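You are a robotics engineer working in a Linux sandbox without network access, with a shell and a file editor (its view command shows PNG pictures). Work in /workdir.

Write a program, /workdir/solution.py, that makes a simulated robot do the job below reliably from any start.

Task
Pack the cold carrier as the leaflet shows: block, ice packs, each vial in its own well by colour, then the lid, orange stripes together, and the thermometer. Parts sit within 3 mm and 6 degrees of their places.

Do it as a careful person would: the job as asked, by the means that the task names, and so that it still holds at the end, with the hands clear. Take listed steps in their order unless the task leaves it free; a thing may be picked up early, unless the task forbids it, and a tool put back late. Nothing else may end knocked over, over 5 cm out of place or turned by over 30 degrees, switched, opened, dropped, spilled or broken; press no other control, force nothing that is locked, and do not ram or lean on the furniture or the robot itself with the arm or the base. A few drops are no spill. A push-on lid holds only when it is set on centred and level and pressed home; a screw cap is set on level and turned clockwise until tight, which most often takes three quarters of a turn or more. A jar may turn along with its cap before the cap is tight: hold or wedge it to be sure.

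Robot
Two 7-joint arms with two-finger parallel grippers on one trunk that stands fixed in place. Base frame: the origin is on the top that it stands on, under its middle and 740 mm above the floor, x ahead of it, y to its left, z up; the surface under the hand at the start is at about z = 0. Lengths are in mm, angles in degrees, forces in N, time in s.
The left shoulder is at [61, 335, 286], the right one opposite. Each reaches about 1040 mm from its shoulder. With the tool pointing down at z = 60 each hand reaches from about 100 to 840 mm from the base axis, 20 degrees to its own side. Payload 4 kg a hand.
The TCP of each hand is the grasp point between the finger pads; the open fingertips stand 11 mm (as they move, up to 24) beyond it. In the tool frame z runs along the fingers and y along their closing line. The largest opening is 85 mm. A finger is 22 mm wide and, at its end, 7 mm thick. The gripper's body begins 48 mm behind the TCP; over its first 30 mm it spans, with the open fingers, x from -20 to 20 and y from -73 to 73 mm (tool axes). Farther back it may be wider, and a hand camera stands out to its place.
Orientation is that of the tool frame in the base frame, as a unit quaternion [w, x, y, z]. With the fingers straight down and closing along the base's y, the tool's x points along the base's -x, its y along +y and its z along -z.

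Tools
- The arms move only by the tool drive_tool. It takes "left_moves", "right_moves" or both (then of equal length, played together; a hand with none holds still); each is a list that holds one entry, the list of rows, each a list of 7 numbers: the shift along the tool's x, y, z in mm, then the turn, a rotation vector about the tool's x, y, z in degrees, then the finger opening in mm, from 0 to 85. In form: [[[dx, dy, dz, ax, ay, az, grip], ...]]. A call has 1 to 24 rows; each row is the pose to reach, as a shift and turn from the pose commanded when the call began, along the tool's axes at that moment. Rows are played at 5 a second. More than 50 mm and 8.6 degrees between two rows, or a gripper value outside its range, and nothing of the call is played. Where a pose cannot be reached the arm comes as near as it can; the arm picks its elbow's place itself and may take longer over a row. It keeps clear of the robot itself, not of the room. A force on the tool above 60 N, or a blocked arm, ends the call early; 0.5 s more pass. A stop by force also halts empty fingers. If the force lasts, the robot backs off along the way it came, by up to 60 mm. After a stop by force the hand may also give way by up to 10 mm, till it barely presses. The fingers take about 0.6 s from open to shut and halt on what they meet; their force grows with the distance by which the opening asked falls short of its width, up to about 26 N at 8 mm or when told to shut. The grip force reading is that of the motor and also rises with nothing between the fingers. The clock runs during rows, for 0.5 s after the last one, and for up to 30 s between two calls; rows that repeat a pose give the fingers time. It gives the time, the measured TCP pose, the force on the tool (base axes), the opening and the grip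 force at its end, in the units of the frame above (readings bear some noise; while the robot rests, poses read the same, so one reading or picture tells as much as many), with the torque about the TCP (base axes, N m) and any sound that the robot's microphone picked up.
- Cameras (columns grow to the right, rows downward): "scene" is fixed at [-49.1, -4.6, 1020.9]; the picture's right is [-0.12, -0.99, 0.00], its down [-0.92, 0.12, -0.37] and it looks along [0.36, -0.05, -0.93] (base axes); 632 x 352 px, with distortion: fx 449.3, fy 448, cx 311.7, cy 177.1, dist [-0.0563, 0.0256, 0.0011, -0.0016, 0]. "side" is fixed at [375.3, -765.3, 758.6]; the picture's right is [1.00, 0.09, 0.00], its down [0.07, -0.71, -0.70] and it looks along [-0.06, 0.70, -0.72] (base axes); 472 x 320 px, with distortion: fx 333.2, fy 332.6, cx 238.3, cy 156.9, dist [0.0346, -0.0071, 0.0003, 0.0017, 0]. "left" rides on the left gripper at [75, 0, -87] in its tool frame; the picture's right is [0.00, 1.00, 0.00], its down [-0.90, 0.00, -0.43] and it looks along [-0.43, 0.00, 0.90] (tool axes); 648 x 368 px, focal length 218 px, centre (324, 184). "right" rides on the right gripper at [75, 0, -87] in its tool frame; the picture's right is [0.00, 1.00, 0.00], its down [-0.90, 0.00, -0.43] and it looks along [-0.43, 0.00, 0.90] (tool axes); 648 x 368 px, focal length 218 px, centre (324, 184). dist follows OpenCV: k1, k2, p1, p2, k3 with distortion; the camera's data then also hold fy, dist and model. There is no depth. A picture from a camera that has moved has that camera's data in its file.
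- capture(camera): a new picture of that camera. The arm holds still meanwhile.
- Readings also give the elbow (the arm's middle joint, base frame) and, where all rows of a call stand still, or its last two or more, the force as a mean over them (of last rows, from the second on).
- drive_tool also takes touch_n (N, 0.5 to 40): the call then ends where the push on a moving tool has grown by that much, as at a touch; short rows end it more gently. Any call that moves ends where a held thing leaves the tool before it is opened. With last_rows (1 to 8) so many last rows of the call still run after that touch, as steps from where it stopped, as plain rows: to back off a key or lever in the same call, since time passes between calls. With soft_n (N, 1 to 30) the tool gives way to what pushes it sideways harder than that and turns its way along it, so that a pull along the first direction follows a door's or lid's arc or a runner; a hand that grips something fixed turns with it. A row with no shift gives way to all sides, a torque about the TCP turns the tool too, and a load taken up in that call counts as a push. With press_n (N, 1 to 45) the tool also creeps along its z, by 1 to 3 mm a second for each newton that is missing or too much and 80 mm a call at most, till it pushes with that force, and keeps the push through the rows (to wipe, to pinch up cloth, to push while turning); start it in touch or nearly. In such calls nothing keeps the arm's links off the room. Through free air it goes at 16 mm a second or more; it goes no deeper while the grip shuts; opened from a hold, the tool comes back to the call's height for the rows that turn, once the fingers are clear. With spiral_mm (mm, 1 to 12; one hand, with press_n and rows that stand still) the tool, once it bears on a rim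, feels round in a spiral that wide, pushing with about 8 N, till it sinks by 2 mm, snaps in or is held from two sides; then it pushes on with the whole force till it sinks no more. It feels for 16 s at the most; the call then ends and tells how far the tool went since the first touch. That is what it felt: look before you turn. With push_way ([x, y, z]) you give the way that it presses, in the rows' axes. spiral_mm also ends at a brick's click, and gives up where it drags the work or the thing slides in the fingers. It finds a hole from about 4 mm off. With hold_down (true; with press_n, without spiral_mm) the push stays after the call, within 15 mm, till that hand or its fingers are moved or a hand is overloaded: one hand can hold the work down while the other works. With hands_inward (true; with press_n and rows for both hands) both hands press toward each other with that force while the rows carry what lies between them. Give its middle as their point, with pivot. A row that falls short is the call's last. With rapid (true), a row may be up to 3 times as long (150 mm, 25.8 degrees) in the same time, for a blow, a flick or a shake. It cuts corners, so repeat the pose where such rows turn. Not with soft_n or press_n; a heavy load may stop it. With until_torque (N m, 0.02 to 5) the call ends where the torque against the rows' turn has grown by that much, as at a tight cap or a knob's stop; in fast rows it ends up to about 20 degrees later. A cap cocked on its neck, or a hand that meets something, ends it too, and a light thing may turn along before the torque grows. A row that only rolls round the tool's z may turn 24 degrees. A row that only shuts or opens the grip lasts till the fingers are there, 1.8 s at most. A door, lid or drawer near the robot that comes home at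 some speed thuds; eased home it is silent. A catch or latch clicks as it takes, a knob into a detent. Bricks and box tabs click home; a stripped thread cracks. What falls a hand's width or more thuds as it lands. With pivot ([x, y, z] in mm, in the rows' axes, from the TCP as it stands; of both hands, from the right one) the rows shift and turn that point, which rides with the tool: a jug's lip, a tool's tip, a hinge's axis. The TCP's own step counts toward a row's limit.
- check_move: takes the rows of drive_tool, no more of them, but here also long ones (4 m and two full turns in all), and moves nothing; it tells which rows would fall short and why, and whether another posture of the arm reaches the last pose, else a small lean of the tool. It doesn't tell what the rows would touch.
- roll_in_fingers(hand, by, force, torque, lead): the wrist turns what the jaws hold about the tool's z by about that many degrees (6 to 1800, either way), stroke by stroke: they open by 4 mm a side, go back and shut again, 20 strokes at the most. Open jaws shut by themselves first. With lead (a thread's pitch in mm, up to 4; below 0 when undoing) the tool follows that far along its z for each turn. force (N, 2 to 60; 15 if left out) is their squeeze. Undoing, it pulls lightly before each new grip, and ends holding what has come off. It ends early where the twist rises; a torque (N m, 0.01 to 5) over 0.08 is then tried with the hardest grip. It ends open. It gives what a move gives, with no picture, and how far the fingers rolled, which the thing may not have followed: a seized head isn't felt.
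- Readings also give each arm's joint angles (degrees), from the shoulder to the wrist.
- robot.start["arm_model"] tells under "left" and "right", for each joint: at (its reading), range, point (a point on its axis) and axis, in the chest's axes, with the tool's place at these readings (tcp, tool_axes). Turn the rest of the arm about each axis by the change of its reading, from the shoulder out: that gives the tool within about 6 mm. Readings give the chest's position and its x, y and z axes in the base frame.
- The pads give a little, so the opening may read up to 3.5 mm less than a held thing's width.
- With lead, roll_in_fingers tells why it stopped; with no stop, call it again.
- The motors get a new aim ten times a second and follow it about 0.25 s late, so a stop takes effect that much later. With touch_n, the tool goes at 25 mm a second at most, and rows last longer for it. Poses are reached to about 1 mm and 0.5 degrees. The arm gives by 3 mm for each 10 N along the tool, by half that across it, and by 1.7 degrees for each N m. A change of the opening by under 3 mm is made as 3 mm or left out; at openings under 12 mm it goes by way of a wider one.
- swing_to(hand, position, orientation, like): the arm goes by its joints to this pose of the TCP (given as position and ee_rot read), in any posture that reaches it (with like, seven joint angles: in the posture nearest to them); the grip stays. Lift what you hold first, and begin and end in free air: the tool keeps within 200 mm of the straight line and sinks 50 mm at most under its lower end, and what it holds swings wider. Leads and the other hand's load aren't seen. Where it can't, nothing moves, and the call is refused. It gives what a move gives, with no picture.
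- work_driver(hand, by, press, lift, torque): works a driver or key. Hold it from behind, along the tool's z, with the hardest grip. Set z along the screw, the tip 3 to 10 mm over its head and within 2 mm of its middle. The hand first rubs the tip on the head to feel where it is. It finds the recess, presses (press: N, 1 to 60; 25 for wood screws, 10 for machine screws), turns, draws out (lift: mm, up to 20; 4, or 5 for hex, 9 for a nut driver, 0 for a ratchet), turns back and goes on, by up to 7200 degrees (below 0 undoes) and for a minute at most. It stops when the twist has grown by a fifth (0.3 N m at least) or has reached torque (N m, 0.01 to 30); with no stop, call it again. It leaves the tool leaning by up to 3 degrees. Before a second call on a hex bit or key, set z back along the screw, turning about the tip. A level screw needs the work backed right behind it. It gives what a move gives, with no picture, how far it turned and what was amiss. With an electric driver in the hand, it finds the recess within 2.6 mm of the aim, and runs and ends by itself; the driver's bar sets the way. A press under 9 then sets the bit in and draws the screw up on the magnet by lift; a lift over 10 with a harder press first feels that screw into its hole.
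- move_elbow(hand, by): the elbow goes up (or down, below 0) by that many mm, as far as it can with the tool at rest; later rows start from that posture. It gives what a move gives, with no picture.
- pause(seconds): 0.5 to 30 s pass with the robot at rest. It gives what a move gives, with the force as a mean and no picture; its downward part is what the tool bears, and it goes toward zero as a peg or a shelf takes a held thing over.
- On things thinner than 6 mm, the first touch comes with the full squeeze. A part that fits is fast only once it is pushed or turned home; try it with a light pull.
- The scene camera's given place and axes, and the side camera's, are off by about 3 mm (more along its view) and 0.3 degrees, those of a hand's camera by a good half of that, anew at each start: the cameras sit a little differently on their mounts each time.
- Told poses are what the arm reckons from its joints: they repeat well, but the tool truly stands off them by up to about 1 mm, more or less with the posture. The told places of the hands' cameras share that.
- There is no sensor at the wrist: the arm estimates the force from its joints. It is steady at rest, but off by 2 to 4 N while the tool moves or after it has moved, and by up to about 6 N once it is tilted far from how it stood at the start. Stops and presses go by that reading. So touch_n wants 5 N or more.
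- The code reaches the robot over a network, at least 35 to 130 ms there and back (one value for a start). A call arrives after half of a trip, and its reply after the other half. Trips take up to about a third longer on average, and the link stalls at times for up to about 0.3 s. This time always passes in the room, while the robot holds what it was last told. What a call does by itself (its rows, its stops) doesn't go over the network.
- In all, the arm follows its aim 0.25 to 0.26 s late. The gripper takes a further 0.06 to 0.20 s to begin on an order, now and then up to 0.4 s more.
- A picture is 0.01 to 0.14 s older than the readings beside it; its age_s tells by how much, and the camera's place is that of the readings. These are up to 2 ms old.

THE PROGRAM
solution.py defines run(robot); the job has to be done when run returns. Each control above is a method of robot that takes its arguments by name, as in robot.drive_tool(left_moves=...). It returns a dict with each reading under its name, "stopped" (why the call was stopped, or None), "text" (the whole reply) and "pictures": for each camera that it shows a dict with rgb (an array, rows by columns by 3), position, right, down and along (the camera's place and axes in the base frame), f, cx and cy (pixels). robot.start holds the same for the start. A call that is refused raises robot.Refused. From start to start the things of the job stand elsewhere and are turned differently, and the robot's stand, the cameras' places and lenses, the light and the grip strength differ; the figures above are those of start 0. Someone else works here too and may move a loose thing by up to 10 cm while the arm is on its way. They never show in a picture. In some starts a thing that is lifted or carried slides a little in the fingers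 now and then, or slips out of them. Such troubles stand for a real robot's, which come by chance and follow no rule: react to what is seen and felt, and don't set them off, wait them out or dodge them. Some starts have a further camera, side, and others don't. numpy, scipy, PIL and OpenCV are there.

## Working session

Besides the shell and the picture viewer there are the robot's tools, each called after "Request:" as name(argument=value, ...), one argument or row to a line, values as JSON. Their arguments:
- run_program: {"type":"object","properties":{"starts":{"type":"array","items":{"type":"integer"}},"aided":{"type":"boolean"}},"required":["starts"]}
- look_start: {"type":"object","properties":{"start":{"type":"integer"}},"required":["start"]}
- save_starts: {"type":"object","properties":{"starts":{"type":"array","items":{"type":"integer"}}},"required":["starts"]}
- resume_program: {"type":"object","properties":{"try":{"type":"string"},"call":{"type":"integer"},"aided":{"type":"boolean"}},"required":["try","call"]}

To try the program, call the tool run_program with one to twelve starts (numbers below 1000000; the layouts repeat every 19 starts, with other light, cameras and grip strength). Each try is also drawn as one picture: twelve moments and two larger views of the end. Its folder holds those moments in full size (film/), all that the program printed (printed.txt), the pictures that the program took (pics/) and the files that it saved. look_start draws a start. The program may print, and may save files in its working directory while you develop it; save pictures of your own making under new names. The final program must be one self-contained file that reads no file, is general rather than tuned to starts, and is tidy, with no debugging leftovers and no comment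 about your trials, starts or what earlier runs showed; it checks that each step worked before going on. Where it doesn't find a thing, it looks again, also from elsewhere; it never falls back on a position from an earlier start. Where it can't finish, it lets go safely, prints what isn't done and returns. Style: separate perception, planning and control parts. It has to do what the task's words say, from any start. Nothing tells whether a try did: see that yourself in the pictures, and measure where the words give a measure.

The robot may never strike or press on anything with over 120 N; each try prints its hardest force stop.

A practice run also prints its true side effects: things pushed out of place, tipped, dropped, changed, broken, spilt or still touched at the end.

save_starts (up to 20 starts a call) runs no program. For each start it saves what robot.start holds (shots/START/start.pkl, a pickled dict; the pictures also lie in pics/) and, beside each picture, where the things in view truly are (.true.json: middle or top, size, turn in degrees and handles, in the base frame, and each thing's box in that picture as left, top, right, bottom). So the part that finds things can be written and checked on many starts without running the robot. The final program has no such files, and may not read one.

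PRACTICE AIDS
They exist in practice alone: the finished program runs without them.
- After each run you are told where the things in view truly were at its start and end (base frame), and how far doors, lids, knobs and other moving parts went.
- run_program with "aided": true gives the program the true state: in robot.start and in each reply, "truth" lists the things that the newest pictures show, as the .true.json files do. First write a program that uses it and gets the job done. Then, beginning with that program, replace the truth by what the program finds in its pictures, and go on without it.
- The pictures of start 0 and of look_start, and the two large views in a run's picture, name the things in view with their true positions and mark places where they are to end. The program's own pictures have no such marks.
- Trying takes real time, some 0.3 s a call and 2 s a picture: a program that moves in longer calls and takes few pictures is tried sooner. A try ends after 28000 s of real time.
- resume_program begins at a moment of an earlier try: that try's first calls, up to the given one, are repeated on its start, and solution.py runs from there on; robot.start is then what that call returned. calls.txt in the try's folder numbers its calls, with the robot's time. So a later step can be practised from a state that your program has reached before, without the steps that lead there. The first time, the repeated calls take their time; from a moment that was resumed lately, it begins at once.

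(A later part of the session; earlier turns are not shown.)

```bash
cd /workdir; cat src/c_perception.py
```

```text
# ======================================================================================
# Perception
# ======================================================================================

HUES = {"red": (0, 18), "orange": (-38, 16), "yellow": (-79, 16), "green": (-140, 22),
        "blue": (120, 16), "navy": (137, 12), "ice": (156, 10), "teal": (165, 14)}
SHADES = {"cream": (0, 0.25), "plain": (-0.5, -0.1), "dim": (0.2, -0.3), "dark": (-0.15, -0.5),
          "black": (-0.15, -0.5)}
CAMERA_MOUNT = shift(75.1, 0, -87.1) @ turn(y=-25.49) @ turn(z=90)


def fingertip(opening):
    """How far the fingertips stand beyond the TCP."""
    return np.sqrt(57.15 ** 2 - (opening / 2 - 5.8) ** 2) - 32.8


def finger_pieces(opening):
    """The corners of the convex pieces of both fingers, in the tool frame."""
    y, z = opening / 2, fingertip(opening)
    pad = [(11, y, z), (11, y + 7, z), (11, y + 8, z - 38), (11, y, z - 38)]
    links = [(12, y + 7, z - 19), (12, y + 12, z - 19), (13.5, y + 32, z - 52),
             (13.5, y / 2 + 54, -100), (19.5, 5, -88), (19.5, y + 1, z - 42)]
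    return [np.vstack([np.multiply(piece, (x, side, 1)) for x in (-1, 1)])
            for piece in (pad, links) for side in (-1, 1)]


def sample(image, uv, smooth=True):
    """The image's values at a two-dimensional array of places."""
    return cv2.remap(image, uv.astype(np.float32), None,
                     cv2.INTER_LINEAR if smooth else cv2.INTER_NEAREST)


class View:
    """A picture of a hand camera with the camera's pose, and what is derived from it."""

    def __init__(self, picture, camera, opening):
        self.camera, self.eye = camera, camera[:3, 3]
        self.distance = self.eye[2]  # about how far away the things in it are
        self.focal = picture["f"]
        self.centre = np.array([picture["cx"], picture["cy"]]) - 0.5
        self.rgb = picture["rgb"].astype(np.float32)
        red, green, blue = np.moveaxis(self.rgb, -1, 0)
        self.channels = np.dstack([0.3 * red + 0.59 * green + 0.11 * blue,
                                   1.5 * (red - green), 0.75 * (red + green) - 1.5 * blue])
        self.channels[..., 1:] = cv2.GaussianBlur(self.channels[..., 1:], (0, 0), 0.6)
        self.clear = self._clear_of_gripper(opening)
        self.glare = self.rgb.max(axis=2) > 250  # where colours are bleached
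        self.edges, self.noise = self._find_edges()
        self.chroma, self.light = self._find_tones()
        self.maps, self.spreads = {}, {}

    def _clear_of_gripper(self, opening):
        clear = np.ones(self.rgb.shape[:2], np.uint8)
        for piece in finger_pieces(opening):
            uv = self.pixels(carry(inv(CAMERA_MOUNT), piece))
            cv2.fillConvexPoly(clear, cv2.convexHull(np.round(uv).astype(np.int32)), 0)
        clear[int(self.centre[1] + 0.64 * self.focal):] = 0
        return cv2.erode(clear, np.ones((5, 5)), borderValue=0)

    def _find_edges(self):
        """Thin edges as vectors of their doubled angle, and the slope that the grain causes."""
        smooth = cv2.GaussianBlur(self.channels, (0, 0), 0.8)
        dx, dy = (cv2.Sobel(smooth, cv2.CV_32F, *order, scale=1 / 8) for order in ((1, 0), (0, 1)))
        doubled = (dx * dx - dy * dy).sum(axis=2) + 2j * (dx * dy).sum(axis=2)
        slope, angle = np.sqrt(np.abs(doubled)), np.angle(doubled)
        noise = max(1.5, 2.0 * float(np.median(slope[self.clear > 0])))
        grid = np.dstack(np.indices(slope.shape)[::-1])
        across = np.dstack([np.cos(angle / 2), np.sin(angle / 2)])
        near, far = ([sample(slope, grid + side * step * across) for side in (-1, 1)]
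                     for step in (1.0, 3.0))
        ridge = (slope - np.minimum(*far)).clip(0) * (slope >= np.maximum(*near)) * self.clear
        weight = ridge ** 2 / (ridge ** 2 + noise ** 2)
        return np.dstack([weight * np.cos(angle), weight * np.sin(angle)]), noise

    def spread_edges(self, blur):
        """The edges, widened so that a line that passes nearby still meets them."""
        if blur not in self.spreads:
            spread = cv2.GaussianBlur(self.edges, (0, 0), blur) * (2.5 * blur)
            self.spreads[blur] = spread / np.maximum(norm(spread, axis=2, keepdims=True), 1)
        return self.spreads[blur]

    def _find_tones(self):
        """Each pixel's colour, as a complex number, and its lightness, against those of grey."""
        logs = np.log(cv2.GaussianBlur(self.rgb, (0, 0), 0.6) + 5)
        chroma = (logs[..., 0] - logs[..., 1]) + 1j * (logs[..., 2] - logs[..., 1])
        grey = (np.abs(chroma + 0.12j) < 0.2) & (self.clear > 0)
        grey |= not grey.any()
        cast = np.median(chroma[grey].real) + 1j * np.median(chroma[grey].imag)
        light = logs[..., 1] - np.median(logs[..., 1][grey]) + 0.25 * self.glare
        return chroma - cast, light.astype(np.float32)

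    def likeness(self, colour):
        """How much each pixel has that colour, from 0 to 1, whatever the light is like."""
        if colour not in self.maps:
            vivid = np.clip((np.abs(self.chroma) - 0.14) / 0.16, 0, 1)
            if colour in HUES:
                hue, width = HUES[colour]
                off = wrap(np.angle(self.chroma, deg=True) - hue) / (width + 20 * self.glare)
                like = vivid * np.exp(-0.5 * off ** 2)
            else:
                start, full = SHADES[colour]
                like = (1 - vivid) * np.clip((self.light - start) / (full - start), 0, 1)
            self.maps[colour] = like.astype(np.float32)
        return self.maps[colour]

    def from_tool(self, tool):
        """A copy of the view that is told in the frame of the tool, to look at its load."""
        view = copy.copy(self)
        view.camera = inv(tool) @ self.camera
        view.eye, view.distance = view.camera[:3, 3], 160
        return view

    def past(self, load):
        """A copy of the view with the part masked out that a thing in the hand covers."""
        kept = np.ones_like(self.clear)
        for solid in load.shape.solids:
            uv = self.pixels(carry(inv(self.camera) @ load.pose, solid.surface(12)))
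            cv2.fillConvexPoly(kept, cv2.convexHull(np.round(uv).astype(np.int32)), 0)
        view = copy.copy(self)
        view.clear = self.clear * cv2.erode(kept, np.ones((7, 7)))
        view.edges, view.spreads = self.edges * view.clear[..., None], {}
        return view

    def without(self, things):
        """A copy of the view that lacks the edges which these things account for."""
        kept = np.ones_like(self.clear)
        for thing in things:
            outline = Outline.of(thing.shape, 2.0)
            points, _, uv, _, length = (a[0] for a in outline.project(self, thing.pose[None]))
            shown = (length > 0) & (outline.large | (thing.shape.reach < 30))
            shown[shown] = ~outline.hidden(self, thing.pose, points[shown], [])
            columns, rows = np.round(uv[shown]).astype(int).T
            kept[rows, columns] = 0
            if thing.shape is LEAFLET:
                face = carry(inv(self.camera) @ thing.pose, LEAFLET.marks[0][0].surface(30))
                if (face[:, 2] > 20).any():
                    corners = np.round(self.pixels(face[face[:, 2] > 20])).astype(np.int32)
                    cv2.fillConvexPoly(kept, cv2.convexHull(corners), 0)
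        view = copy.copy(self)
        view.edges, view.spreads = self.edges * cv2.erode(kept, np.ones((5, 5)))[..., None], {}
        return view

    def colours(self, image, points):
        """The values of an image of this view at points of the base frame."""
        uv = self.pixels(carry(inv(self.camera), points))
        return np.concatenate([sample(image, uv[None, first:first + 30000])[0]
                               for first in range(0, len(uv), 30000)])

    def pixels(self, points):
        """Where points of the camera's frame lie in the picture."""
        return points[..., :2] / np.maximum(points[..., 2:], 1) * self.focal + self.centre

    def shows(self, points):
        """Whether points of the base frame lie in the picture, clear of the gripper."""
        uv = self.pixels(carry(inv(self.camera), np.reshape(points, (-1, 3))))
        column, row = np.round(uv).astype(int).T
        rows, columns = self.clear.shape
        return self.clear[row.clip(0, rows - 1), column.clip(0, columns - 1)] > 0

    def is_near(self, points, shape):
        """Whether a shape at each of the points is near enough to be worth looking for."""
        return norm(points - self.eye, axis=1) < 1.35 * self.distance + shape.reach

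    def hidden(self, points, things):
        """Whether one of the things stands in front of each point of the base frame."""
        hidden = np.zeros(points.shape[:-1], bool)
        for thing in things:
            back = inv(thing.pose)
            own, eye = carry(back, points), carry(back, self.eye)
            for solid in thing.shape.solids:
                hidden |= solid.hides(own, eye, 0.5 if solid.top > 20 else -0.5)
        return hidden


class Outline:
    """Points along all the edges that a shape may show."""

    def __init__(self, shape, spacing):
        self.shape = shape
        solids = [] if shape.marks_only else shape.solids
        rings = [(solid, height, face, 1, 0) for solid in solids
                 for height, face in ((solid.top, 1), (solid.bottom, -1))
                 if solid.half[:2].max() > spacing / 2 and height not in shape.seams]
        rings += [(mark, mark.top, 1, 0, darker) for mark, darker in shape.marks]
        rows = [[x, y, height, -ny, nx, 0, nx * sided, ny * sided, face, length, darker,
                 prism.bevel, prism.half.max() > 20]
                for prism, height, face, sided, darker in rings
                for (x, y), (nx, ny), length in zip(*prism.ring(spacing))]
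        self.flanks = []
        for solid, side in itertools.product(solids, (-1, 1)):
            count = int(np.ceil(2 * solid.half[2] / spacing))
            length = 2 * (solid.half[2] - solid.bevel) / count
            self.flanks.append((solid, side, slice(len(rows), len(rows) + count)))
            rows += [[0, 0, solid.bottom + solid.bevel + (k + 0.5) * length, 0, 0, 1, 0, 0, 0,
                      length, 0, 0, solid.half.max() > 20] for k in range(count)]
        rows = np.array(rows, np.float32)
        self.points, self.tangents, self.sides = rows[:, :3], rows[:, 3:6], rows[:, 6:8]
        self.faces, self.lengths, self.darker, self.bevels = rows[:, 8:12].T
        self.large = rows[:, 12] > 0

    @classmethod
    def of(cls, shape, spacing):
        if spacing not in shape.outlines:
            shape.outlines[spacing] = cls(shape, spacing)
        return shape.outlines[spacing]

    def project(self, view, poses):
        """For a stack of poses: the points in the shape's frame and in the camera's, their
        pixels, the edges' directions there, and the length in pixels that each point shows."""
        local = (inv(view.camera) @ poses).astype(np.float32)
        eyes = -np.einsum("nij,ni->nj", local[:, :3, :3], local[:, :3, 3])
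        beside = eyes[:, :2] @ self.sides.T - (self.points[:, :2] * self.sides).sum(axis=1)
        over = (eyes[:, 2:] - self.points[:, 2]) * self.faces
        facing = (beside > 0) | (over > 0)
        points = np.tile(self.points, (len(poses), 1, 1))
        if self.bevels.any():
            slant = np.arctan2(np.abs(over) * (beside * over < 0), np.abs(beside))
            points[..., :2] += (self.bevels * (np.sin(slant) - 1))[..., None] * self.sides
            points[..., 2] += self.bevels * (np.cos(slant) - 1) * self.faces
        for solid, side, span in self.flanks:
            place, outside = solid.flank(eyes, side)
            points[:, span, :2], facing[:, span] = place[:, None], outside[:, None]
        seen = carry(local, points)
        depth = np.maximum(seen[..., 2:], 1)
        rays = seen[..., :2] / depth
        tangents = self.tangents @ local[:, :3, :3].transpose(0, 2, 1)
        along = (tangents[..., :2] - rays * tangents[..., 2:]) * (view.focal / depth)
        scale = np.hypot(along[..., 0], along[..., 1]) + 1e-6
        uv = rays * view.focal + view.centre.astype(np.float32)
        length = facing * sample(view.clear, uv, smooth=False) * scale * self.lengths
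        return points, seen, uv, along / scale[..., None], length

    def hidden(self, view, pose, points, others):
        """Which of the points the shape's own body or other things hide."""
        eye = carry(inv(pose), view.eye)
        hidden = view.hidden(carry(pose, points), others)
        for solid in self.shape.solids:
            hidden |= solid.hides(points, eye, -1.2)
        return hidden


def in_sight(shape, poses, view):
    """The indices of the poses that the view shows from nearby, in handy portions."""
    middles = carry(poses, shape.middle[None])[:, 0]
    chosen = np.flatnonzero(view.is_near(middles, shape) & (view.shows(middles) | (shape.reach > 80)))
    return [chosen[first:first + 2000] for first in range(0, len(chosen), 2000)]


def rate_places(shape, places, views):
    """A quick measure of how many of the views show any edges round each place."""
    sums = np.zeros((2, len(places)))
    for view in views:
        blur = 0.5 * shape.reach * view.focal / view.distance
        clear_edges = (norm(view.edges, axis=2) > 0.55).astype(np.float32)
        busy = np.minimum(cv2.GaussianBlur(clear_edges, (0, 0), blur) * blur / 0.5, 1)
        shown = view.shows(places) & view.is_near(places, shape)
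        if shown.any():
            sums[:, shown] += [view.colours(busy, places[shown]), np.ones(shown.sum())]
    return sums[0] / (sums[1] + 0.3)


def rate_colours(shape, poses, views):
    """A quick measure of how well the views show the shape's colours at each pose."""
    sums = np.zeros((2, max(1, len(shape.patches)), len(poses)))
    for view in views if shape.patches else ():
        for part in in_sight(shape, poses, view):
            local = inv(view.camera) @ poses[part]
            for index, (colour, points) in enumerate(shape.patches):
                uv = view.pixels(carry(local, points))
                clear = sample(view.clear, uv, smooth=False)
                sums[0, index, part] += (sample(view.likeness(colour), uv) * clear).mean(axis=1)
                sums[1, index, part] += clear.mean(axis=1)
    return (sums[0] / (sums[1] + 0.3)).mean(axis=0)


def rate_edges(shape, poses, views, step):
    """A quick measure of how well the views show the shape's edges within a step of each pose."""
    outline = Outline.of(shape, max(9.0, round(shape.reach / 2.5)))
    matched, total = np.zeros((2, len(poses)))
    for view in views:
        blur = max(0.7, round(step * view.focal / view.distance * 0.8) / 2)
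        for part in in_sight(shape, poses, view):
            _, _, uv, along, length = outline.project(view, poses[part])
            matched[part] += (edge_match(view, blur, uv, along) * length).sum(axis=1)
            total[part] += length.sum(axis=1)
    return matched / (total + 2 * shape.reach)


def edge_match(view, blur, uv, along):
    """1 where the picture has an edge in that direction, -1 where one runs across it."""
    found = sample(view.spread_edges(blur), uv)
    x, y = along[..., 0], along[..., 1]
    return found[..., 0] * (y * y - x * x) - found[..., 1] * (2 * x * y)


def judge(shape, pose, views, others, held=False):
    """The share of the shape's visible edges and colours that the views bear out, and the
    length of those edges in pixels. Edges that fall on each other count once, and those across
    the main direction count apart, since a long line alone proves little. Of a held thing, those
    from finger to finger count most, and shades of grey not at all, since it is in the hand's
    shadow."""
    outline = Outline.of(shape, 2.0 if shape.reach < 50 else 5.0)
    patches = [patch for patch in shape.patches if patch[0] in HUES or not held]
    matched, total = np.zeros((2, 2))
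    colours = np.zeros((len(patches), 2))
    for view in views:
        points, _, uv, along, length = outline.project(view, pose[None])
        if not length.any():
            continue
        length = length[0] * ~outline.hidden(view, pose, points[0], others)
        cell = np.unique(np.round(uv[0] / 3) @ [1, 1j], return_inverse=True)[1]
        length *= np.minimum(1, np.maximum(length, 4.5) / (np.bincount(cell, length)[cell] + 1e-6))
        doubled = (along[0] @ [1, 1j]) ** 2
        lengthwise = doubled.real < 0.5 if held else (doubled * np.conj(doubled @ length)).real > 0
        groups = np.array([lengthwise, ~lengthwise]) * length
        matched += groups @ edge_match(view, 0.9, uv, along)[0]
        total += groups.sum(axis=1)
        for sums, (colour, points) in zip(colours, patches):
            points = carry(pose, points)
            shown = view.shows(points) & ~view.hidden(points, others)
            sums += view.colours(view.likeness(colour), points) @ shown, shown.sum()
    colour = np.mean([like / count for like, count in colours if count] or [1.0])
    main, cross = matched / (total + shape.reach / 2)
    edges = 0.3 * main + 0.7 * cross if held else 0.6 * min(main, cross + 0.35) + 0.4 * cross
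    return edges, colour, total.sum()


def clutter(shape, pose, views):
    """The share of a shape's surroundings that is covered with edges."""
    ring = cylinder(2, 0, 0).ring(0.17)[1] @ np.eye(2, 3)
    points = carry(pose, shape.middle) + np.vstack([ring * (shape.reach + gap) for gap in (8, 14, 20, 26)])
    busy = np.concatenate([norm(view.colours(view.spread_edges(0.9), points), axis=1)[view.shows(points)]
                           for view in views]) > 0.45
    return busy.sum() / (len(busy) + 1)


def exposure(shape, pose, views, others):
    """The largest share of a shape that one of the views shows."""
    skin = carry(pose, shape.skin)
    shown = [(view, skin[view.shows(skin)]) for view in views]
    return max([(~view.hidden(points, others)).sum() for view, points in shown if len(points)],
               default=0) / len(skin)


def find_steps(view, uv, normals, darker, reach):
    """The distance along each normal to the clearest step in colour, and its clearness."""
    offsets = np.arange(-reach - 2, reach + 2.01, 0.25)
    line = uv[:, None] + offsets[:, None] * normals[:, None]
    aside = normals[:, None, ::-1] * [0.7, -0.7]
    profile = (sample(view.channels, line + aside) + sample(view.channels, line - aside)) / 2
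    kernel = np.arange(-7, 8) * np.exp(-0.5 * (np.arange(-7, 8) / 2.4) ** 2)
    change = cv2.filter2D(profile, -1, kernel[None] * 4 / (kernel @ np.arange(-7, 8)))
    slope = norm(change, axis=2) * (change[..., 0] * darker[:, None] >= 0)
    before, here, after = slope[:, 7:-9], slope[:, 8:-8], slope[:, 9:-7]
    merit = np.sqrt(here) * np.exp(-(offsets[8:-8] / reach) ** 2) * (here > before) * (here >= after)
    best = np.arange(len(uv)), merit.argmax(axis=1)
    before, here, after = before[best], here[best], after[best]
    fraction = 0.5 * (before - after) / np.minimum(before - 2 * here + after, -1e-6)
    clearness = (merit[best] > 0) * here ** 2 / (here ** 2 + (2 * view.noise) ** 2)
    return offsets[8:-8][best[1]] + 0.25 * fraction.clip(-1, 1), clearness


def fit(shape, guess, views, others, freedom, reaches=(4, 3, 2, 1.5, 1.5), pivot=None):
    """Moves a guessed pose till the shape's edges lie on those of the views.

    freedom tells how far the pivot, by default the shape's middle, may shift along, and the
    shape turn about, the axes of the views' frame.
    """
    outline = Outline.of(shape, 2.0 if shape.reach < 50 else 5.0)
    pivot = shape.middle if pivot is None else pivot
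    middle = carry(guess, pivot)
    stiffness = np.diag(1 / np.square(freedom, dtype=float))
    pose, change, hidden = guess, np.zeros(6), {}
    for reach in reaches:
        rows, misses, weights = [], [], []
        for view in views:
            points, seen, uv, along, length = (a[0] for a in outline.project(view, pose[None]))
            if not length.any():
                continue
            if view not in hidden or reach == reaches[2]:
                hidden[view] = outline.hidden(view, pose, points, others)
            use = (length > 0.2) & ~hidden[view]
            if not use.any():
                continue
            normals, seen = along[use, ::-1] * [-1, 1], seen[use]
            offset, clearness = find_steps(view, uv[use], normals, outline.darker[use], reach)
            depthwise = -(normals * seen[:, :2]).sum(axis=1) / seen[:, 2]
            pull = np.column_stack([normals, depthwise]) * view.focal / seen[:, 2:]
            pull = pull @ view.camera[:3, :3].T
            lever = (points[use] - pivot) @ pose[:3, :3].T
            rows.append(np.hstack([pull, np.radians(np.cross(lever, pull))]))
            misses.append(offset)
            weights.append(clearness * np.minimum(length[use], 3) * (1 + np.abs(outline.darker[use])))
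        if not rows:
            break
        rows, misses, weights = np.vstack(rows), np.concatenate(misses), np.concatenate(weights)
        step = np.zeros(6)
        for scale in reach * np.array([0.6, 0.4, 0.25, 0.25]):
            weighted = rows.T * (weights / (1 + ((misses - rows @ step) / scale) ** 2) ** 2)
            step = np.linalg.solve(weighted @ rows + stiffness, weighted @ misses - stiffness @ change)
        change += step
        pose = shift(*(middle + change[:3])) @ turn(*change[3:]) @ shift(*-middle) @ guess
    return pose


def best_apart(poses, scores, count, spacing, shape):
    """The best poses, leaving out those that nearly repeat a better one."""
    order = np.argsort(-scores)[:40 * count]
    probes = carry(poses[order], shape.probes).reshape(len(order), -1)
    kept, open_ = [], np.ones(len(order), bool)
    while open_.any() and len(kept) < count:
        kept.append(open_.argmax())
        open_ &= np.abs(probes - probes[kept[-1]]).max(axis=1) > spacing
    return poses[order[kept]].astype(float), scores[order[kept]]


def search(shape, poses, views, step, freedom):
    """The likeliest poses of a shape, closed in on from a stack of poses that lie a step apart."""
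    colours = rate_colours(shape, poses, views)
    likely = colours >= (0.6 if shape.reach < 150 else 0.4) * colours.max()
    poses = poses[likely]
    scores = rate_edges(shape, poses, views, step) + 0.5 * colours[likely]
    dice = np.random.default_rng(0)
    loose = np.array(freedom) > 1
    beam, finalists = (90, 14) if shape.reach < 40 else (30, 5)
    while step > 1.2:
        poses, scores = best_apart(poses, scores, beam, 1.5 * step, shape)
        step, beam = step / 1.6, max(finalists, int(beam / 1.6))
        for _ in range(2):
            moves = dice.uniform(-1, 1, (len(poses), 24, 6)) * loose * step
            moves[:, 0] = 0
            turns = Rotation.from_rotvec(moves[..., 3:].reshape(-1, 3) / shape.reach).as_matrix()
            trials = np.repeat(poses, 24, axis=0)
            middles = carry(trials, shape.middle[None])[:, 0] + moves[..., :3].reshape(-1, 3)
            trials[:, :3, :3] = turns @ trials[:, :3, :3]
            trials[:, :3, 3] = middles - trials[:, :3, :3] @ shape.middle
            rated = rate_edges(shape, trials, views, step) + 0.5 * rate_colours(shape, trials, views)
            rated = rated.reshape(-1, 24)
            poses = trials.reshape(-1, 24, 4, 4)[np.arange(len(poses)), rated.argmax(axis=1)]
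            scores = rated.max(axis=1)
    return best_apart(poses, scores, finalists, 4, shape)[0]


def stances(shape, tilts, step):
    """Poses of a shape that rests at the origin with one of the tilts, facing any way."""
    poses = []
    for lean in tilts:
        pose = turn(*lean)
        middle, low = carry(pose, shape.middle), carry(pose, shape.skin)[:, 2].min()
        pose = shift(-middle[0], -middle[1], -low * any(lean)) @ pose
        count = int(np.ceil(2 * np.pi * shape.reach / (1.5 * step)))
        if shape.round and lean[0] % 180 == 0:
            count = 1
        poses += [turn(z=360 * k / count) @ pose for k in range(count)]
    return np.array(poses)


def calibrate(pictures):
    """How a hand camera truly sits in its told frame, from pictures of the open finger pads."""
    lines = [((7, 42.87, 11.45), (-7, 42.87, 11.45), 10, 1),
             ((-11, 42.87, 4), (-11, 42.87, -23), 14, 1),
             ((11, 44.25, 4), (11, 44.25, -23), 14, -1),
             ((11, 49.5, -8), (11, 49.5, -23), 8, 1),
             ((11, 46, -26.13), (11, 48.5, -26.13), 4, -1)]
    points = np.vstack([np.linspace(first, last, count) for first, last, count, _ in lines])
    tangents = np.vstack([[np.subtract(last, first)] * count for first, last, count, _ in lines])
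    darker = np.concatenate([[sign] * count for _, _, count, sign in lines])
    points, tangents = (np.vstack([half, half * [1, -1, 1]]) for half in (points, unit(tangents)))
    darker = np.concatenate([darker, -darker])

    def solve(view):
        def project(error, spots_):
            return view.pixels(carry(inv(CAMERA_MOUNT @ shift(*error[:3]) @ turn(*error[3:6])), spots_))

        error = np.zeros(7)
        for reach in (7, 4, 2.5, 2):
            uv = project(error, points)
            normals = unit(project(error, points + 0.1 * tangents) - uv)[:, ::-1] * [-1, 1]
            normals *= darker[:, None]
            offset, clearness = find_steps(view, uv, normals, np.ones(len(uv)), reach)
            found = uv + offset[:, None] * normals
            error = least_squares(lambda e: np.concatenate([
                np.sqrt(clearness) * (((found - project(e, points)) * normals).sum(1) - e[6]) / 0.15,
                e / [1.2, 1.2, 1.2, 0.1, 0.1, 0.1, 0.3]]), error, loss="soft_l1").x
        return error

    error = np.median([solve(View(picture, np.eye(4), 85)) for picture in pictures], axis=0)
    return shift(*error[:3]) @ turn(*error[3:6])
```

```bash
cd /workdir; cat src/d_scene.py
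```

```text
TABLE = (50, 680, -620, 720)
FREE = (20, 20, 20, 20, 20, 20)
LEVEL = (20, 20, 10, 0.1, 0.1, 20)
ON_TABLE = (20, 20, 1, 0.1, 0.1, 20)
RESTING = (20, 20, 0.15, 0.1, 0.1, 20)


def around(point, reach):
    """The part of the table within reach of a point, as (x0, x1, y0, y1)."""
    return (max(point[0] - reach, TABLE[0] - 60), point[0] + reach,
            point[1] - reach, point[1] + reach)


def about_middle(shape, pose, rotation):
    """The pose after a turn, given in the base frame's axes, about the shape's middle."""
    middle = carry(pose, shape.middle)
    return shift(*middle) @ rotation @ shift(*-middle) @ pose


def levelled(shape, pose):
    """The pose laid flat on the face that it nearly rests on; None if it clearly leans."""
    faces = np.vstack([np.eye(3), -np.eye(3)])
    if shape.round:
        faces = np.array([[0, 0, 1], [0, 0, -1], unit(pose[2, :3] * [1, 1, 0])])
    up = pose[:3, :3] @ faces[(faces @ pose[2, :3]).argmax()]
    if up[2] < np.cos(np.radians(14)):
        return None
    return about_middle(shape, pose, turn(*np.degrees(np.cross(up, [0, 0, 1]))))


def appearance(shape, pose):
    """The shape whose edges are to be looked for at that pose."""
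    return DIAL if shape is THERMOMETER and tilt(pose) < 14 else shape


def cap_end_up(pose, views, others):
    """A lying vial's pose with z toward the cap, which is the end that looks like the label."""
    shape = VIALS["white"]
    bands = spots([0], [0], (3.5, 6, 8, 19, 25, 31, 42, 44, 46.5))
    contrast = np.zeros((2, 2))
    for view in views:
        points = carry(pose, bands)
        aside = np.cross(np.cross(pose[:3, 2], view.eye - points), pose[:3, 2])
        points += 6 * unit(aside)
        shown = (view.shows(points) & ~view.hidden(points, others)).reshape(3, 3)
        seen = np.log(view.colours(view.rgb, points) + 5).reshape(3, 3, 3)
        if shown.any(axis=1).all():
            low, label, high = (band[part].mean(axis=0) for band, part in zip(seen, shown))
            contrast += [[norm(low - label), 1], [norm(high - label), 1]]
    if contrast[0, 0] >= contrast[1, 0]:
        return pose
    return pose @ shift(z=shape.height) @ turn(x=180)


def read_dial(pose, views):
    """The thermometer's pose, centred on its dark hub and turned as its red needle tells; None
    if the face isn't seen."""
    angles = np.radians(np.arange(360))
    rays = np.column_stack([np.cos(angles), np.sin(angles), np.zeros(360)])
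    face = spots(*[np.arange(-4, 4.1, 0.2)] * 2, [HUB_HEIGHT])
    hubs, redness = [], []
    for view in views:
        sight = view.eye - carry(pose, face.mean(axis=0))
        if (unit(sight) @ pose[:3, 2] < 0.5 or norm(sight) > 260
                or not view.shows(carry(pose, face.mean(axis=0) + 10 * rays)).all()):
            continue
        dark = -view.colours(view.channels, carry(pose, face))[:, 0]
        weights = np.maximum(dark - np.percentile(dark, 96), 0) + 1e-6
        hubs.append(weights @ face / weights.sum())
        for radius in np.arange(3.5, 9.1, 0.5):
            seen = view.colours(view.channels, carry(pose, hubs[-1] + radius * rays))
            seen = seen[:, 1] - 0.5 * seen[:, 0]
            redness.append(seen - np.median(seen))
    if not hubs or np.mean(redness, axis=0).max() < 8:
        return None
    peak = np.mean(redness, axis=0)
    peak = np.maximum(peak - 0.6 * peak.max(), 0)
    return pose @ shift(*np.mean(hubs, axis=0)[:2]) @ turn(z=heading(peak @ rays) - NEEDLE_ANGLE)


def measure_load(load, views, opening, down):
    """The pose of a thing in the fingers, from views in the tool's frame; None if not seen.

    The pads fix it along their closing line. It can only turn about that line and slide on them,
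    most likely in the direction down, and it may have done so just before the last view.
    """
    shape = CLOSE_UPS.get(load.shape, load.shape)
    pinch = np.array([0, 0, fingertip(opening) - 6])
    pivot = carry(inv(load.pose), pinch)
    down = unit(down * [1, 0, 1])
    across = np.cross([0, 1, 0], down)
    freedom = np.append(np.abs(down) + [0.1, 0.3, 0.1], [0.1, 0.8, 0.1])

    def oddness(aside, sunk, angle):
        return (np.minimum(0.025 * aside ** 2, 0.12) + np.maximum(0.002 * sunk, -0.01 * sunk)
                + np.minimum(0.007 * np.abs(angle), 0.12))

    expected = judge(shape, load.pose, views[-1:], [])[2]

    def support(pose, view):
        edges, colour, length = judge(shape, pose, [view], [], held=True)
        return edges * min(1, colour + 0.25) * min(1, (length + 20) / (expected + 1))

    def rate(guess):
        pose = fit(shape, guess, views[-1:], [], freedom, (2.5, 2, 1.5, 1.5), pivot)
        slid = carry(pose, pivot) - pinch
        earlier = max(support(pose, views[0]), support(load.pose, views[0]))
        return ((support(pose, views[-1]) + earlier) / 2
                - oddness(slid @ across, slid @ down, apart(pose, load.pose)[1]), pose)

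    moves = spots(np.arange(-6, 6.1, 1.5), np.arange(-4.5, 15.1, 1.5), np.arange(-40, 41, 2.5))
    slides = np.tile(np.eye(4), (len(moves), 1, 1))
    slides[:, :3, :3] = Rotation.from_rotvec(moves[:, 2:] * [0, 1, 0], degrees=True).as_matrix()
    slides[:, :3, 3] = pinch + moves[:, :2] @ [across, down]
    slides = slides @ shift(*-pinch) @ load.pose
    scores = rate_edges(shape, slides, views[-1:], 1.5) - oddness(*moves.T)
    rated = [rate(guess) for guess in (load.pose, *best_apart(slides, scores, 10, 2, shape)[0])]
    score, pose = max(rated, key=lambda pair: pair[0])
    return pose if score > 0.12 else None


class Scene:
    """Where the things are, as far as the pictures have shown it."""

    def __init__(self):
        shapes = {"base": BASE, "leaflet": LEAFLET, "lid": LID, "first board": BOARD,
                  "second board": BOARD, "basket": BASKET, "block": BLOCK,
                  "first ice pack": ICE_PACK, "second ice pack": ICE_PACK}
        shapes.update({f"{colour} vial": shape for colour, shape in VIALS.items()
                       if colour != "white"})
        shapes.update({"thermometer": THERMOMETER, "white vial": VIALS["white"]})
        self.things = {name: Thing(name, shape) for name, shape in shapes.items()}
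        self.holes = []  # places where a board has, or may have, a hole

    def known(self, *left_out):
        left_out += sum((thing.parts for thing in left_out), ())
        return [thing for thing in self.things.values()
                if thing.pose is not None and thing not in left_out]

    def missing(self):
        return [thing for thing in self.things.values() if thing.pose is None]

    def wall(self):
        """How far ahead the wall behind the leaflet stands."""
        leaflet = self.things["leaflet"].pose
        return 700 if leaflet is None else leaflet[0, 3] + 170

    def seat(self, name):
        """The pose in which a part is to end, from that of the part that takes it."""
        seat, support, _ = STEPS[name]
        carrier, holder = self.things["base"].pose, self.things[support]
        if support in STEPS and holder.pose is not None:
            options = [holder.pose @ turned @ inv(STEPS[support].seat)
                       for turned in symmetries(holder.shape)]
            carrier = min(options, key=lambda option: apart(option, carrier)[1])
        return carrier @ seat

    def is_seated(self, name):
        """Whether a part sits all the way down in its own hole."""
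        thing, support = self.things[name], STEPS[name].support
        if thing.pose is None or (support in STEPS and not self.is_seated(support)):
            return False
        seat, top = self.seat(name), np.array([0, 0, thing.shape.height])
        pose = min((thing.pose @ turned for turned in symmetries(thing.shape)),
                   key=lambda pose: apart(pose, seat)[1])
        off = carry(pose, top) - carry(seat, top)
        return (norm(off[:2]) < 5 and abs(off[2]) < 2.8
                and apart(pose, seat)[1] < (16 if thing.shape.round else 5))

    def needle_error(self):
        """How far the thermometer is turned from the way that the leaflet shows."""
        turned = inv(self.seat("thermometer")) @ self.things["thermometer"].pose
        return heading(turned[:, 0])

    def is_done(self, name):
        thing = self.things[name]
        return self.is_seated(name) and not (thing.turn_known and abs(self.needle_error()) > 3)

    def ground(self, places, thing):
        """The height of what a thing would rest on at each place."""
        heights = np.zeros(len(places))
        for other in self.known(thing):
            if other.shape.reach > max(50, 0.9 * thing.shape.reach) and tilt(other.pose) < 10:
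                own = carry(inv(other.pose), places)
                for solid in other.shape.solids:
                    own[:, 2] = solid.middle[2]
                    over = (solid.distance(own) < 0) & (solid.half[:2].min() > 20)
                    heights = np.maximum(heights, over * (other.pose[2, 3] + solid.top))
        return heights

    def way_to_rest(self, thing, pose):
        """How far a level pose is above the nearest height at which the thing can rest there."""
        shape, middle = thing.shape, carry(pose, thing.shape.middle)
        ground = self.ground(middle[None], thing)[0]
        if 45 < tilt(pose) < 135:
            return carry(pose, shape.skin)[:, 2].min() - ground
        feet = [ground] + [ground - sink for sink in shape.sinks if ground > 10]
        if thing.name in STEPS and self.in_carrier(middle):
            feet.append(self.seat(thing.name)[2, 3])
        return min(middle[2] - shape.middle[2] - np.array(feet), key=abs)

    def places(self, thing, views, area, step):
        """Points a step apart on the surfaces of the area, where the thing might be."""
        shape = thing.shape
        places = spots(np.arange(area[0], area[1] + step, step),
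                       np.arange(area[2], area[3] + step, step), [0])
        places = places[places[:, 0] < self.wall() - 20]
        for twin in self.known(thing):
            if twin.shape is shape:
                places = places[norm(places[:, :2] - twin.middle[:2], axis=1) > 0.9 * shape.girth]
        for place in thing.refuted:
            places = places[norm(places[:, :2] - place[:2], axis=1) > 30]
        if thing.name in STEPS:
            seated = thing.name == "lid" and self.is_seated("lid")
            places[:, 2] = thing.pose[2, 3] if seated else self.ground(places, thing)
        if shape.reach < 80:
            busy = rate_places(shape, places + [0, 0, 15], views)
            places = places[busy >= 0.4 * busy.max()]
        return places

    def guesses(self, thing, tilts, places, step):
        """The poses in which the thing rests with one of the tilts at one of the places."""
        if thing.shape is LEAFLET:
            rests = np.array([turn(z=yaw) @ LEAFLET_STANCE for yaw in range(-12, 13, 4)])
        else:
            rests = stances(thing.shape, tilts, step)
        stacks = []
        for rest, sink in itertools.product(rests, (*thing.shape.sinks, None)):
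            standing = (places[:, 2] + rest[2, 3] > 10) & (rest[2, 2] > 0.99)
            chosen = places[~standing] if sink is None else places[standing] - [0, 0, sink]
            stacks.append(np.tile(rest.astype(np.float32), (len(chosen), 1, 1)))
            stacks[-1][:, :3, 3] += chosen
        return np.vstack(stacks)

    def fits(self, thing, guess, views):
        """Fits the thing freely and as resting level; gives each pose with its head start."""
        shape, others = appearance(thing.shape, guess), self.known(thing)
        if len(thing.shape.rests) == 1:
            return [(0, fit(shape, guess, views, others, ON_TABLE))]
        free = guess if shape is DIAL else fit(shape, guess, views, others, FREE)
        flats = [flat for flat in (levelled(shape, free), levelled(shape, guess)) if flat is not None]
        if not flats:
            return [(0, free)]
        shape = appearance(shape, flats[0])
        level = fit(shape, flats[0], views, others, LEVEL, (3, 2, 1.5, 1.5))
        sink = self.way_to_rest(thing, level)
        if shape.reach < 50 and sink < 7:
            level = fit(shape, shift(z=-sink) @ level, views, others, RESTING, (3, 2, 1.5, 1.5))
        if thing.shape is THERMOMETER and abs(free[2, 2]) > 0.9:  # its mirroring side feigns a lean
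            return [(0.08, level)]
        return [(0, free), (0.08 if tilt(level) > 45 else 0.03, level)]

    def rate(self, thing, guess, views, bare):
        """Fits the thing from a guess; gives how well the pictures bear it out, and the pose.

        A small thing outside the carrier has to show in the bare views, which lack the edges
        of all other things; it has to stand out from its surroundings and be mostly in sight.
        """
        shape, others, rated = thing.shape, self.known(thing), []
        for bonus, pose in self.fits(thing, guess, views):
            alone = shape.reach < 50 and not self.in_carrier(carry(pose, shape.middle))
            edges, colour, _ = judge(appearance(shape, pose), pose, bare if alone else views, others)
            if alone:
                edges -= 2 * max(0, clutter(shape, pose, bare) - 0.04)
                edges *= min(1, exposure(shape, pose, views, others) / 0.6)
            rated.append(((edges + bonus) * min(1, colour + 0.25) * self.has_room(thing, pose), pose))
        return max(rated, key=lambda pair: pair[0])

    def in_carrier(self, point):
        base = self.things["base"].pose
        return base is not None and (np.abs(carry(inv(base), point))[:2] < BASE.solids[0].half[:2]).all()

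    def has_room(self, thing, pose):
        """Whether the thing can have that pose without being in the table or in another thing."""
        shape = thing.shape
        if shape is LEAFLET:
            return True
        skin, middle = carry(pose, shape.skin), carry(pose, shape.middle)
        top = skin[skin[:, 2] > skin[:, 2].max() - 3]
        for other in self.known(thing):
            if abs(other.shape.reach - shape.reach) < 5 and norm(other.middle - middle) < 0.8 * shape.girth:
                return False
            if other.shape.reach > shape.reach + 10:
                own = carry(inv(other.pose), top)
                gaps = np.min([solid.distance(own) for solid in other.shape.solids], axis=0)
                if gaps.min() < -5 or gaps.max() < 6:
                    return False
        inside = shape.reach < 50 and self.in_carrier(middle)
        return skin[:, 2].min() > (self.seat(thing.name)[2, 3] if inside else 0) - 5

    def find(self, thing, views, area, hints=()):
        """Looks for the thing in the area and at the hinted poses; tells if it was found."""
        shape = thing.shape
        others = self.known(thing)
        for view in views:
            view.maps.clear()
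        bare = [view.without(others) for view in views]
        step = np.clip(round(shape.reach / 6), 5, 20)
        rated = [(1.1 * score, pose) for score, pose in
                 (self.rate(thing, hint, views, bare) for hint in hints)]
        if area and thing.name in STEPS and self.things["base"].pose is not None:
            x, y = self.seat(thing.name)[:2, 3]
            if area[0] < x < area[1] and area[2] < y < area[3]:
                rated.append(self.rate(thing, self.seat(thing.name), views, bare))
        places = self.places(thing, bare, area, step) if area else None
        for tilts in shape.rests if area else ():
            freedom = (ON_TABLE if len(shape.rests) == 1 else
                       LEVEL if tilts is shape.rests[0] else FREE)
            guesses = self.guesses(thing, tilts, places, step)
            rated += [self.rate(thing, pose, views, bare)
                      for pose in search(shape, guesses, bare, step, freedom)]
            if max(score for score, _ in rated) > shape.sure:
                break
        score, pose = max(rated, key=lambda pair: pair[0])
        if score < 0.7 * shape.sure:
            return False
        if shape in VIALS.values() and tilt(pose) > 25:
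            pose = cap_end_up(pose, views, others)
        if shape.round and 3 < tilt(pose) < 177:
            pose = pose @ turn(z=heading(pose[2]))
        needle = read_dial(pose, views) if shape is THERMOMETER and tilt(pose) < 60 else None
        thing.pose, thing.turn_known = pose if needle is None else needle, needle is not None
        thing.doubtful = score < shape.sure
        return True

    def lose(self, thing):
        thing.last_place, thing.pose = thing.middle, None

    def refute(self, thing):
        """Notes that a thing is not where it seemed to be."""
        if thing.doubtful:
            thing.refuted.append(thing.middle)
        self.lose(thing)

    def follow_carrier(self, views):
        """Finds the carrier again, with all that is in it; tells if it was found."""
        base = self.things["base"]
        riders = (base, *(self.things[name] for name in STEPS if self.is_seated(name)))
        lead = self.things["lid"] if self.is_seated("lid") else base
        if lead is base and all(self.is_seated(f"{colour} vial") for colour in WELLS):
            lead = Thing("packed carrier", PACKED, base.pose, parts=riders)
        before = lead.pose
        if not self.find(lead, views, around(lead.middle, 120), [before]):
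            return False
        if apart(lead.pose, before)[1] > 90:  # it looks much the same from either end
            self.find(lead, views, None, [lead.pose @ turn(z=180)])
        if apart(lead.pose, before)[1] > 90:
            lead.pose = lead.pose @ turn(z=180)
        for thing in riders:
            if thing is not lead:
                thing.pose = lead.pose @ inv(before) @ thing.pose
        return True

    def refine_block(self, views):
        """Measures where the seated block lies within the play of its pocket."""
        block = self.things["block"]
        vials = [name for name, step in STEPS.items() if step.support == "block" and self.is_seated(name)]
        pose = fit(BLOCK, self.seat("block"), views, self.known(block), (1, 1, 1, 0.1, 0.1, 1))
        block.pose = pose if max(apart(pose, self.seat("block"))) < 2.5 else self.seat("block")
        for name in vials:
            self.things[name].pose = self.seat(name)

    def review(self, views, *left_out):
        """Notes which of the other parts in the views have been moved."""
        for thing in self.known(*left_out):
            if thing.name not in STEPS or self.is_seated(thing.name):
                continue
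            others = self.known(thing)
            if judge(thing.shape, thing.pose, views, others)[2] < 6 * thing.shape.reach:
                continue
            bare = [view.without(others) for view in views]
            if self.rate(thing, thing.pose, views, bare)[0] < 0.5 * thing.shape.sure:
                before = thing.pose
                if self.find(thing, views, around(thing.middle, 120)) and thing.doubtful:
                    thing.pose = before

    def find_missing(self, views):
        for thing in self.missing():
            if self.find(thing, views, TABLE) and thing.shape is BOARD:
                self._tell_boards_apart(views)
            if thing.shape is ICE_PACK and thing.pose is not None:
                self.holes += list(carry(thing.pose, spots([0], (-20, 20), [0])))

    def _tell_boards_apart(self, views):
        """Gives the holes and the post to the board, and the end of it, that shows them best."""
        boards = [thing for thing in self.known() if thing.shape is BOARD]
        if len(boards) == 2:
            options = [(board, board.pose @ turn(z=yaw)) for board in boards for yaw in (0, 180)]
            board, pose = max(options, key=lambda option: judge(
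                VIAL_HOLES, option[1], views, self.known(option[0]))[0])
            board.shape, board.pose = VIAL_BOARD, pose
            self.holes += [carry(pose, hole.middle) for hole, _ in VIAL_BOARD.marks]
```

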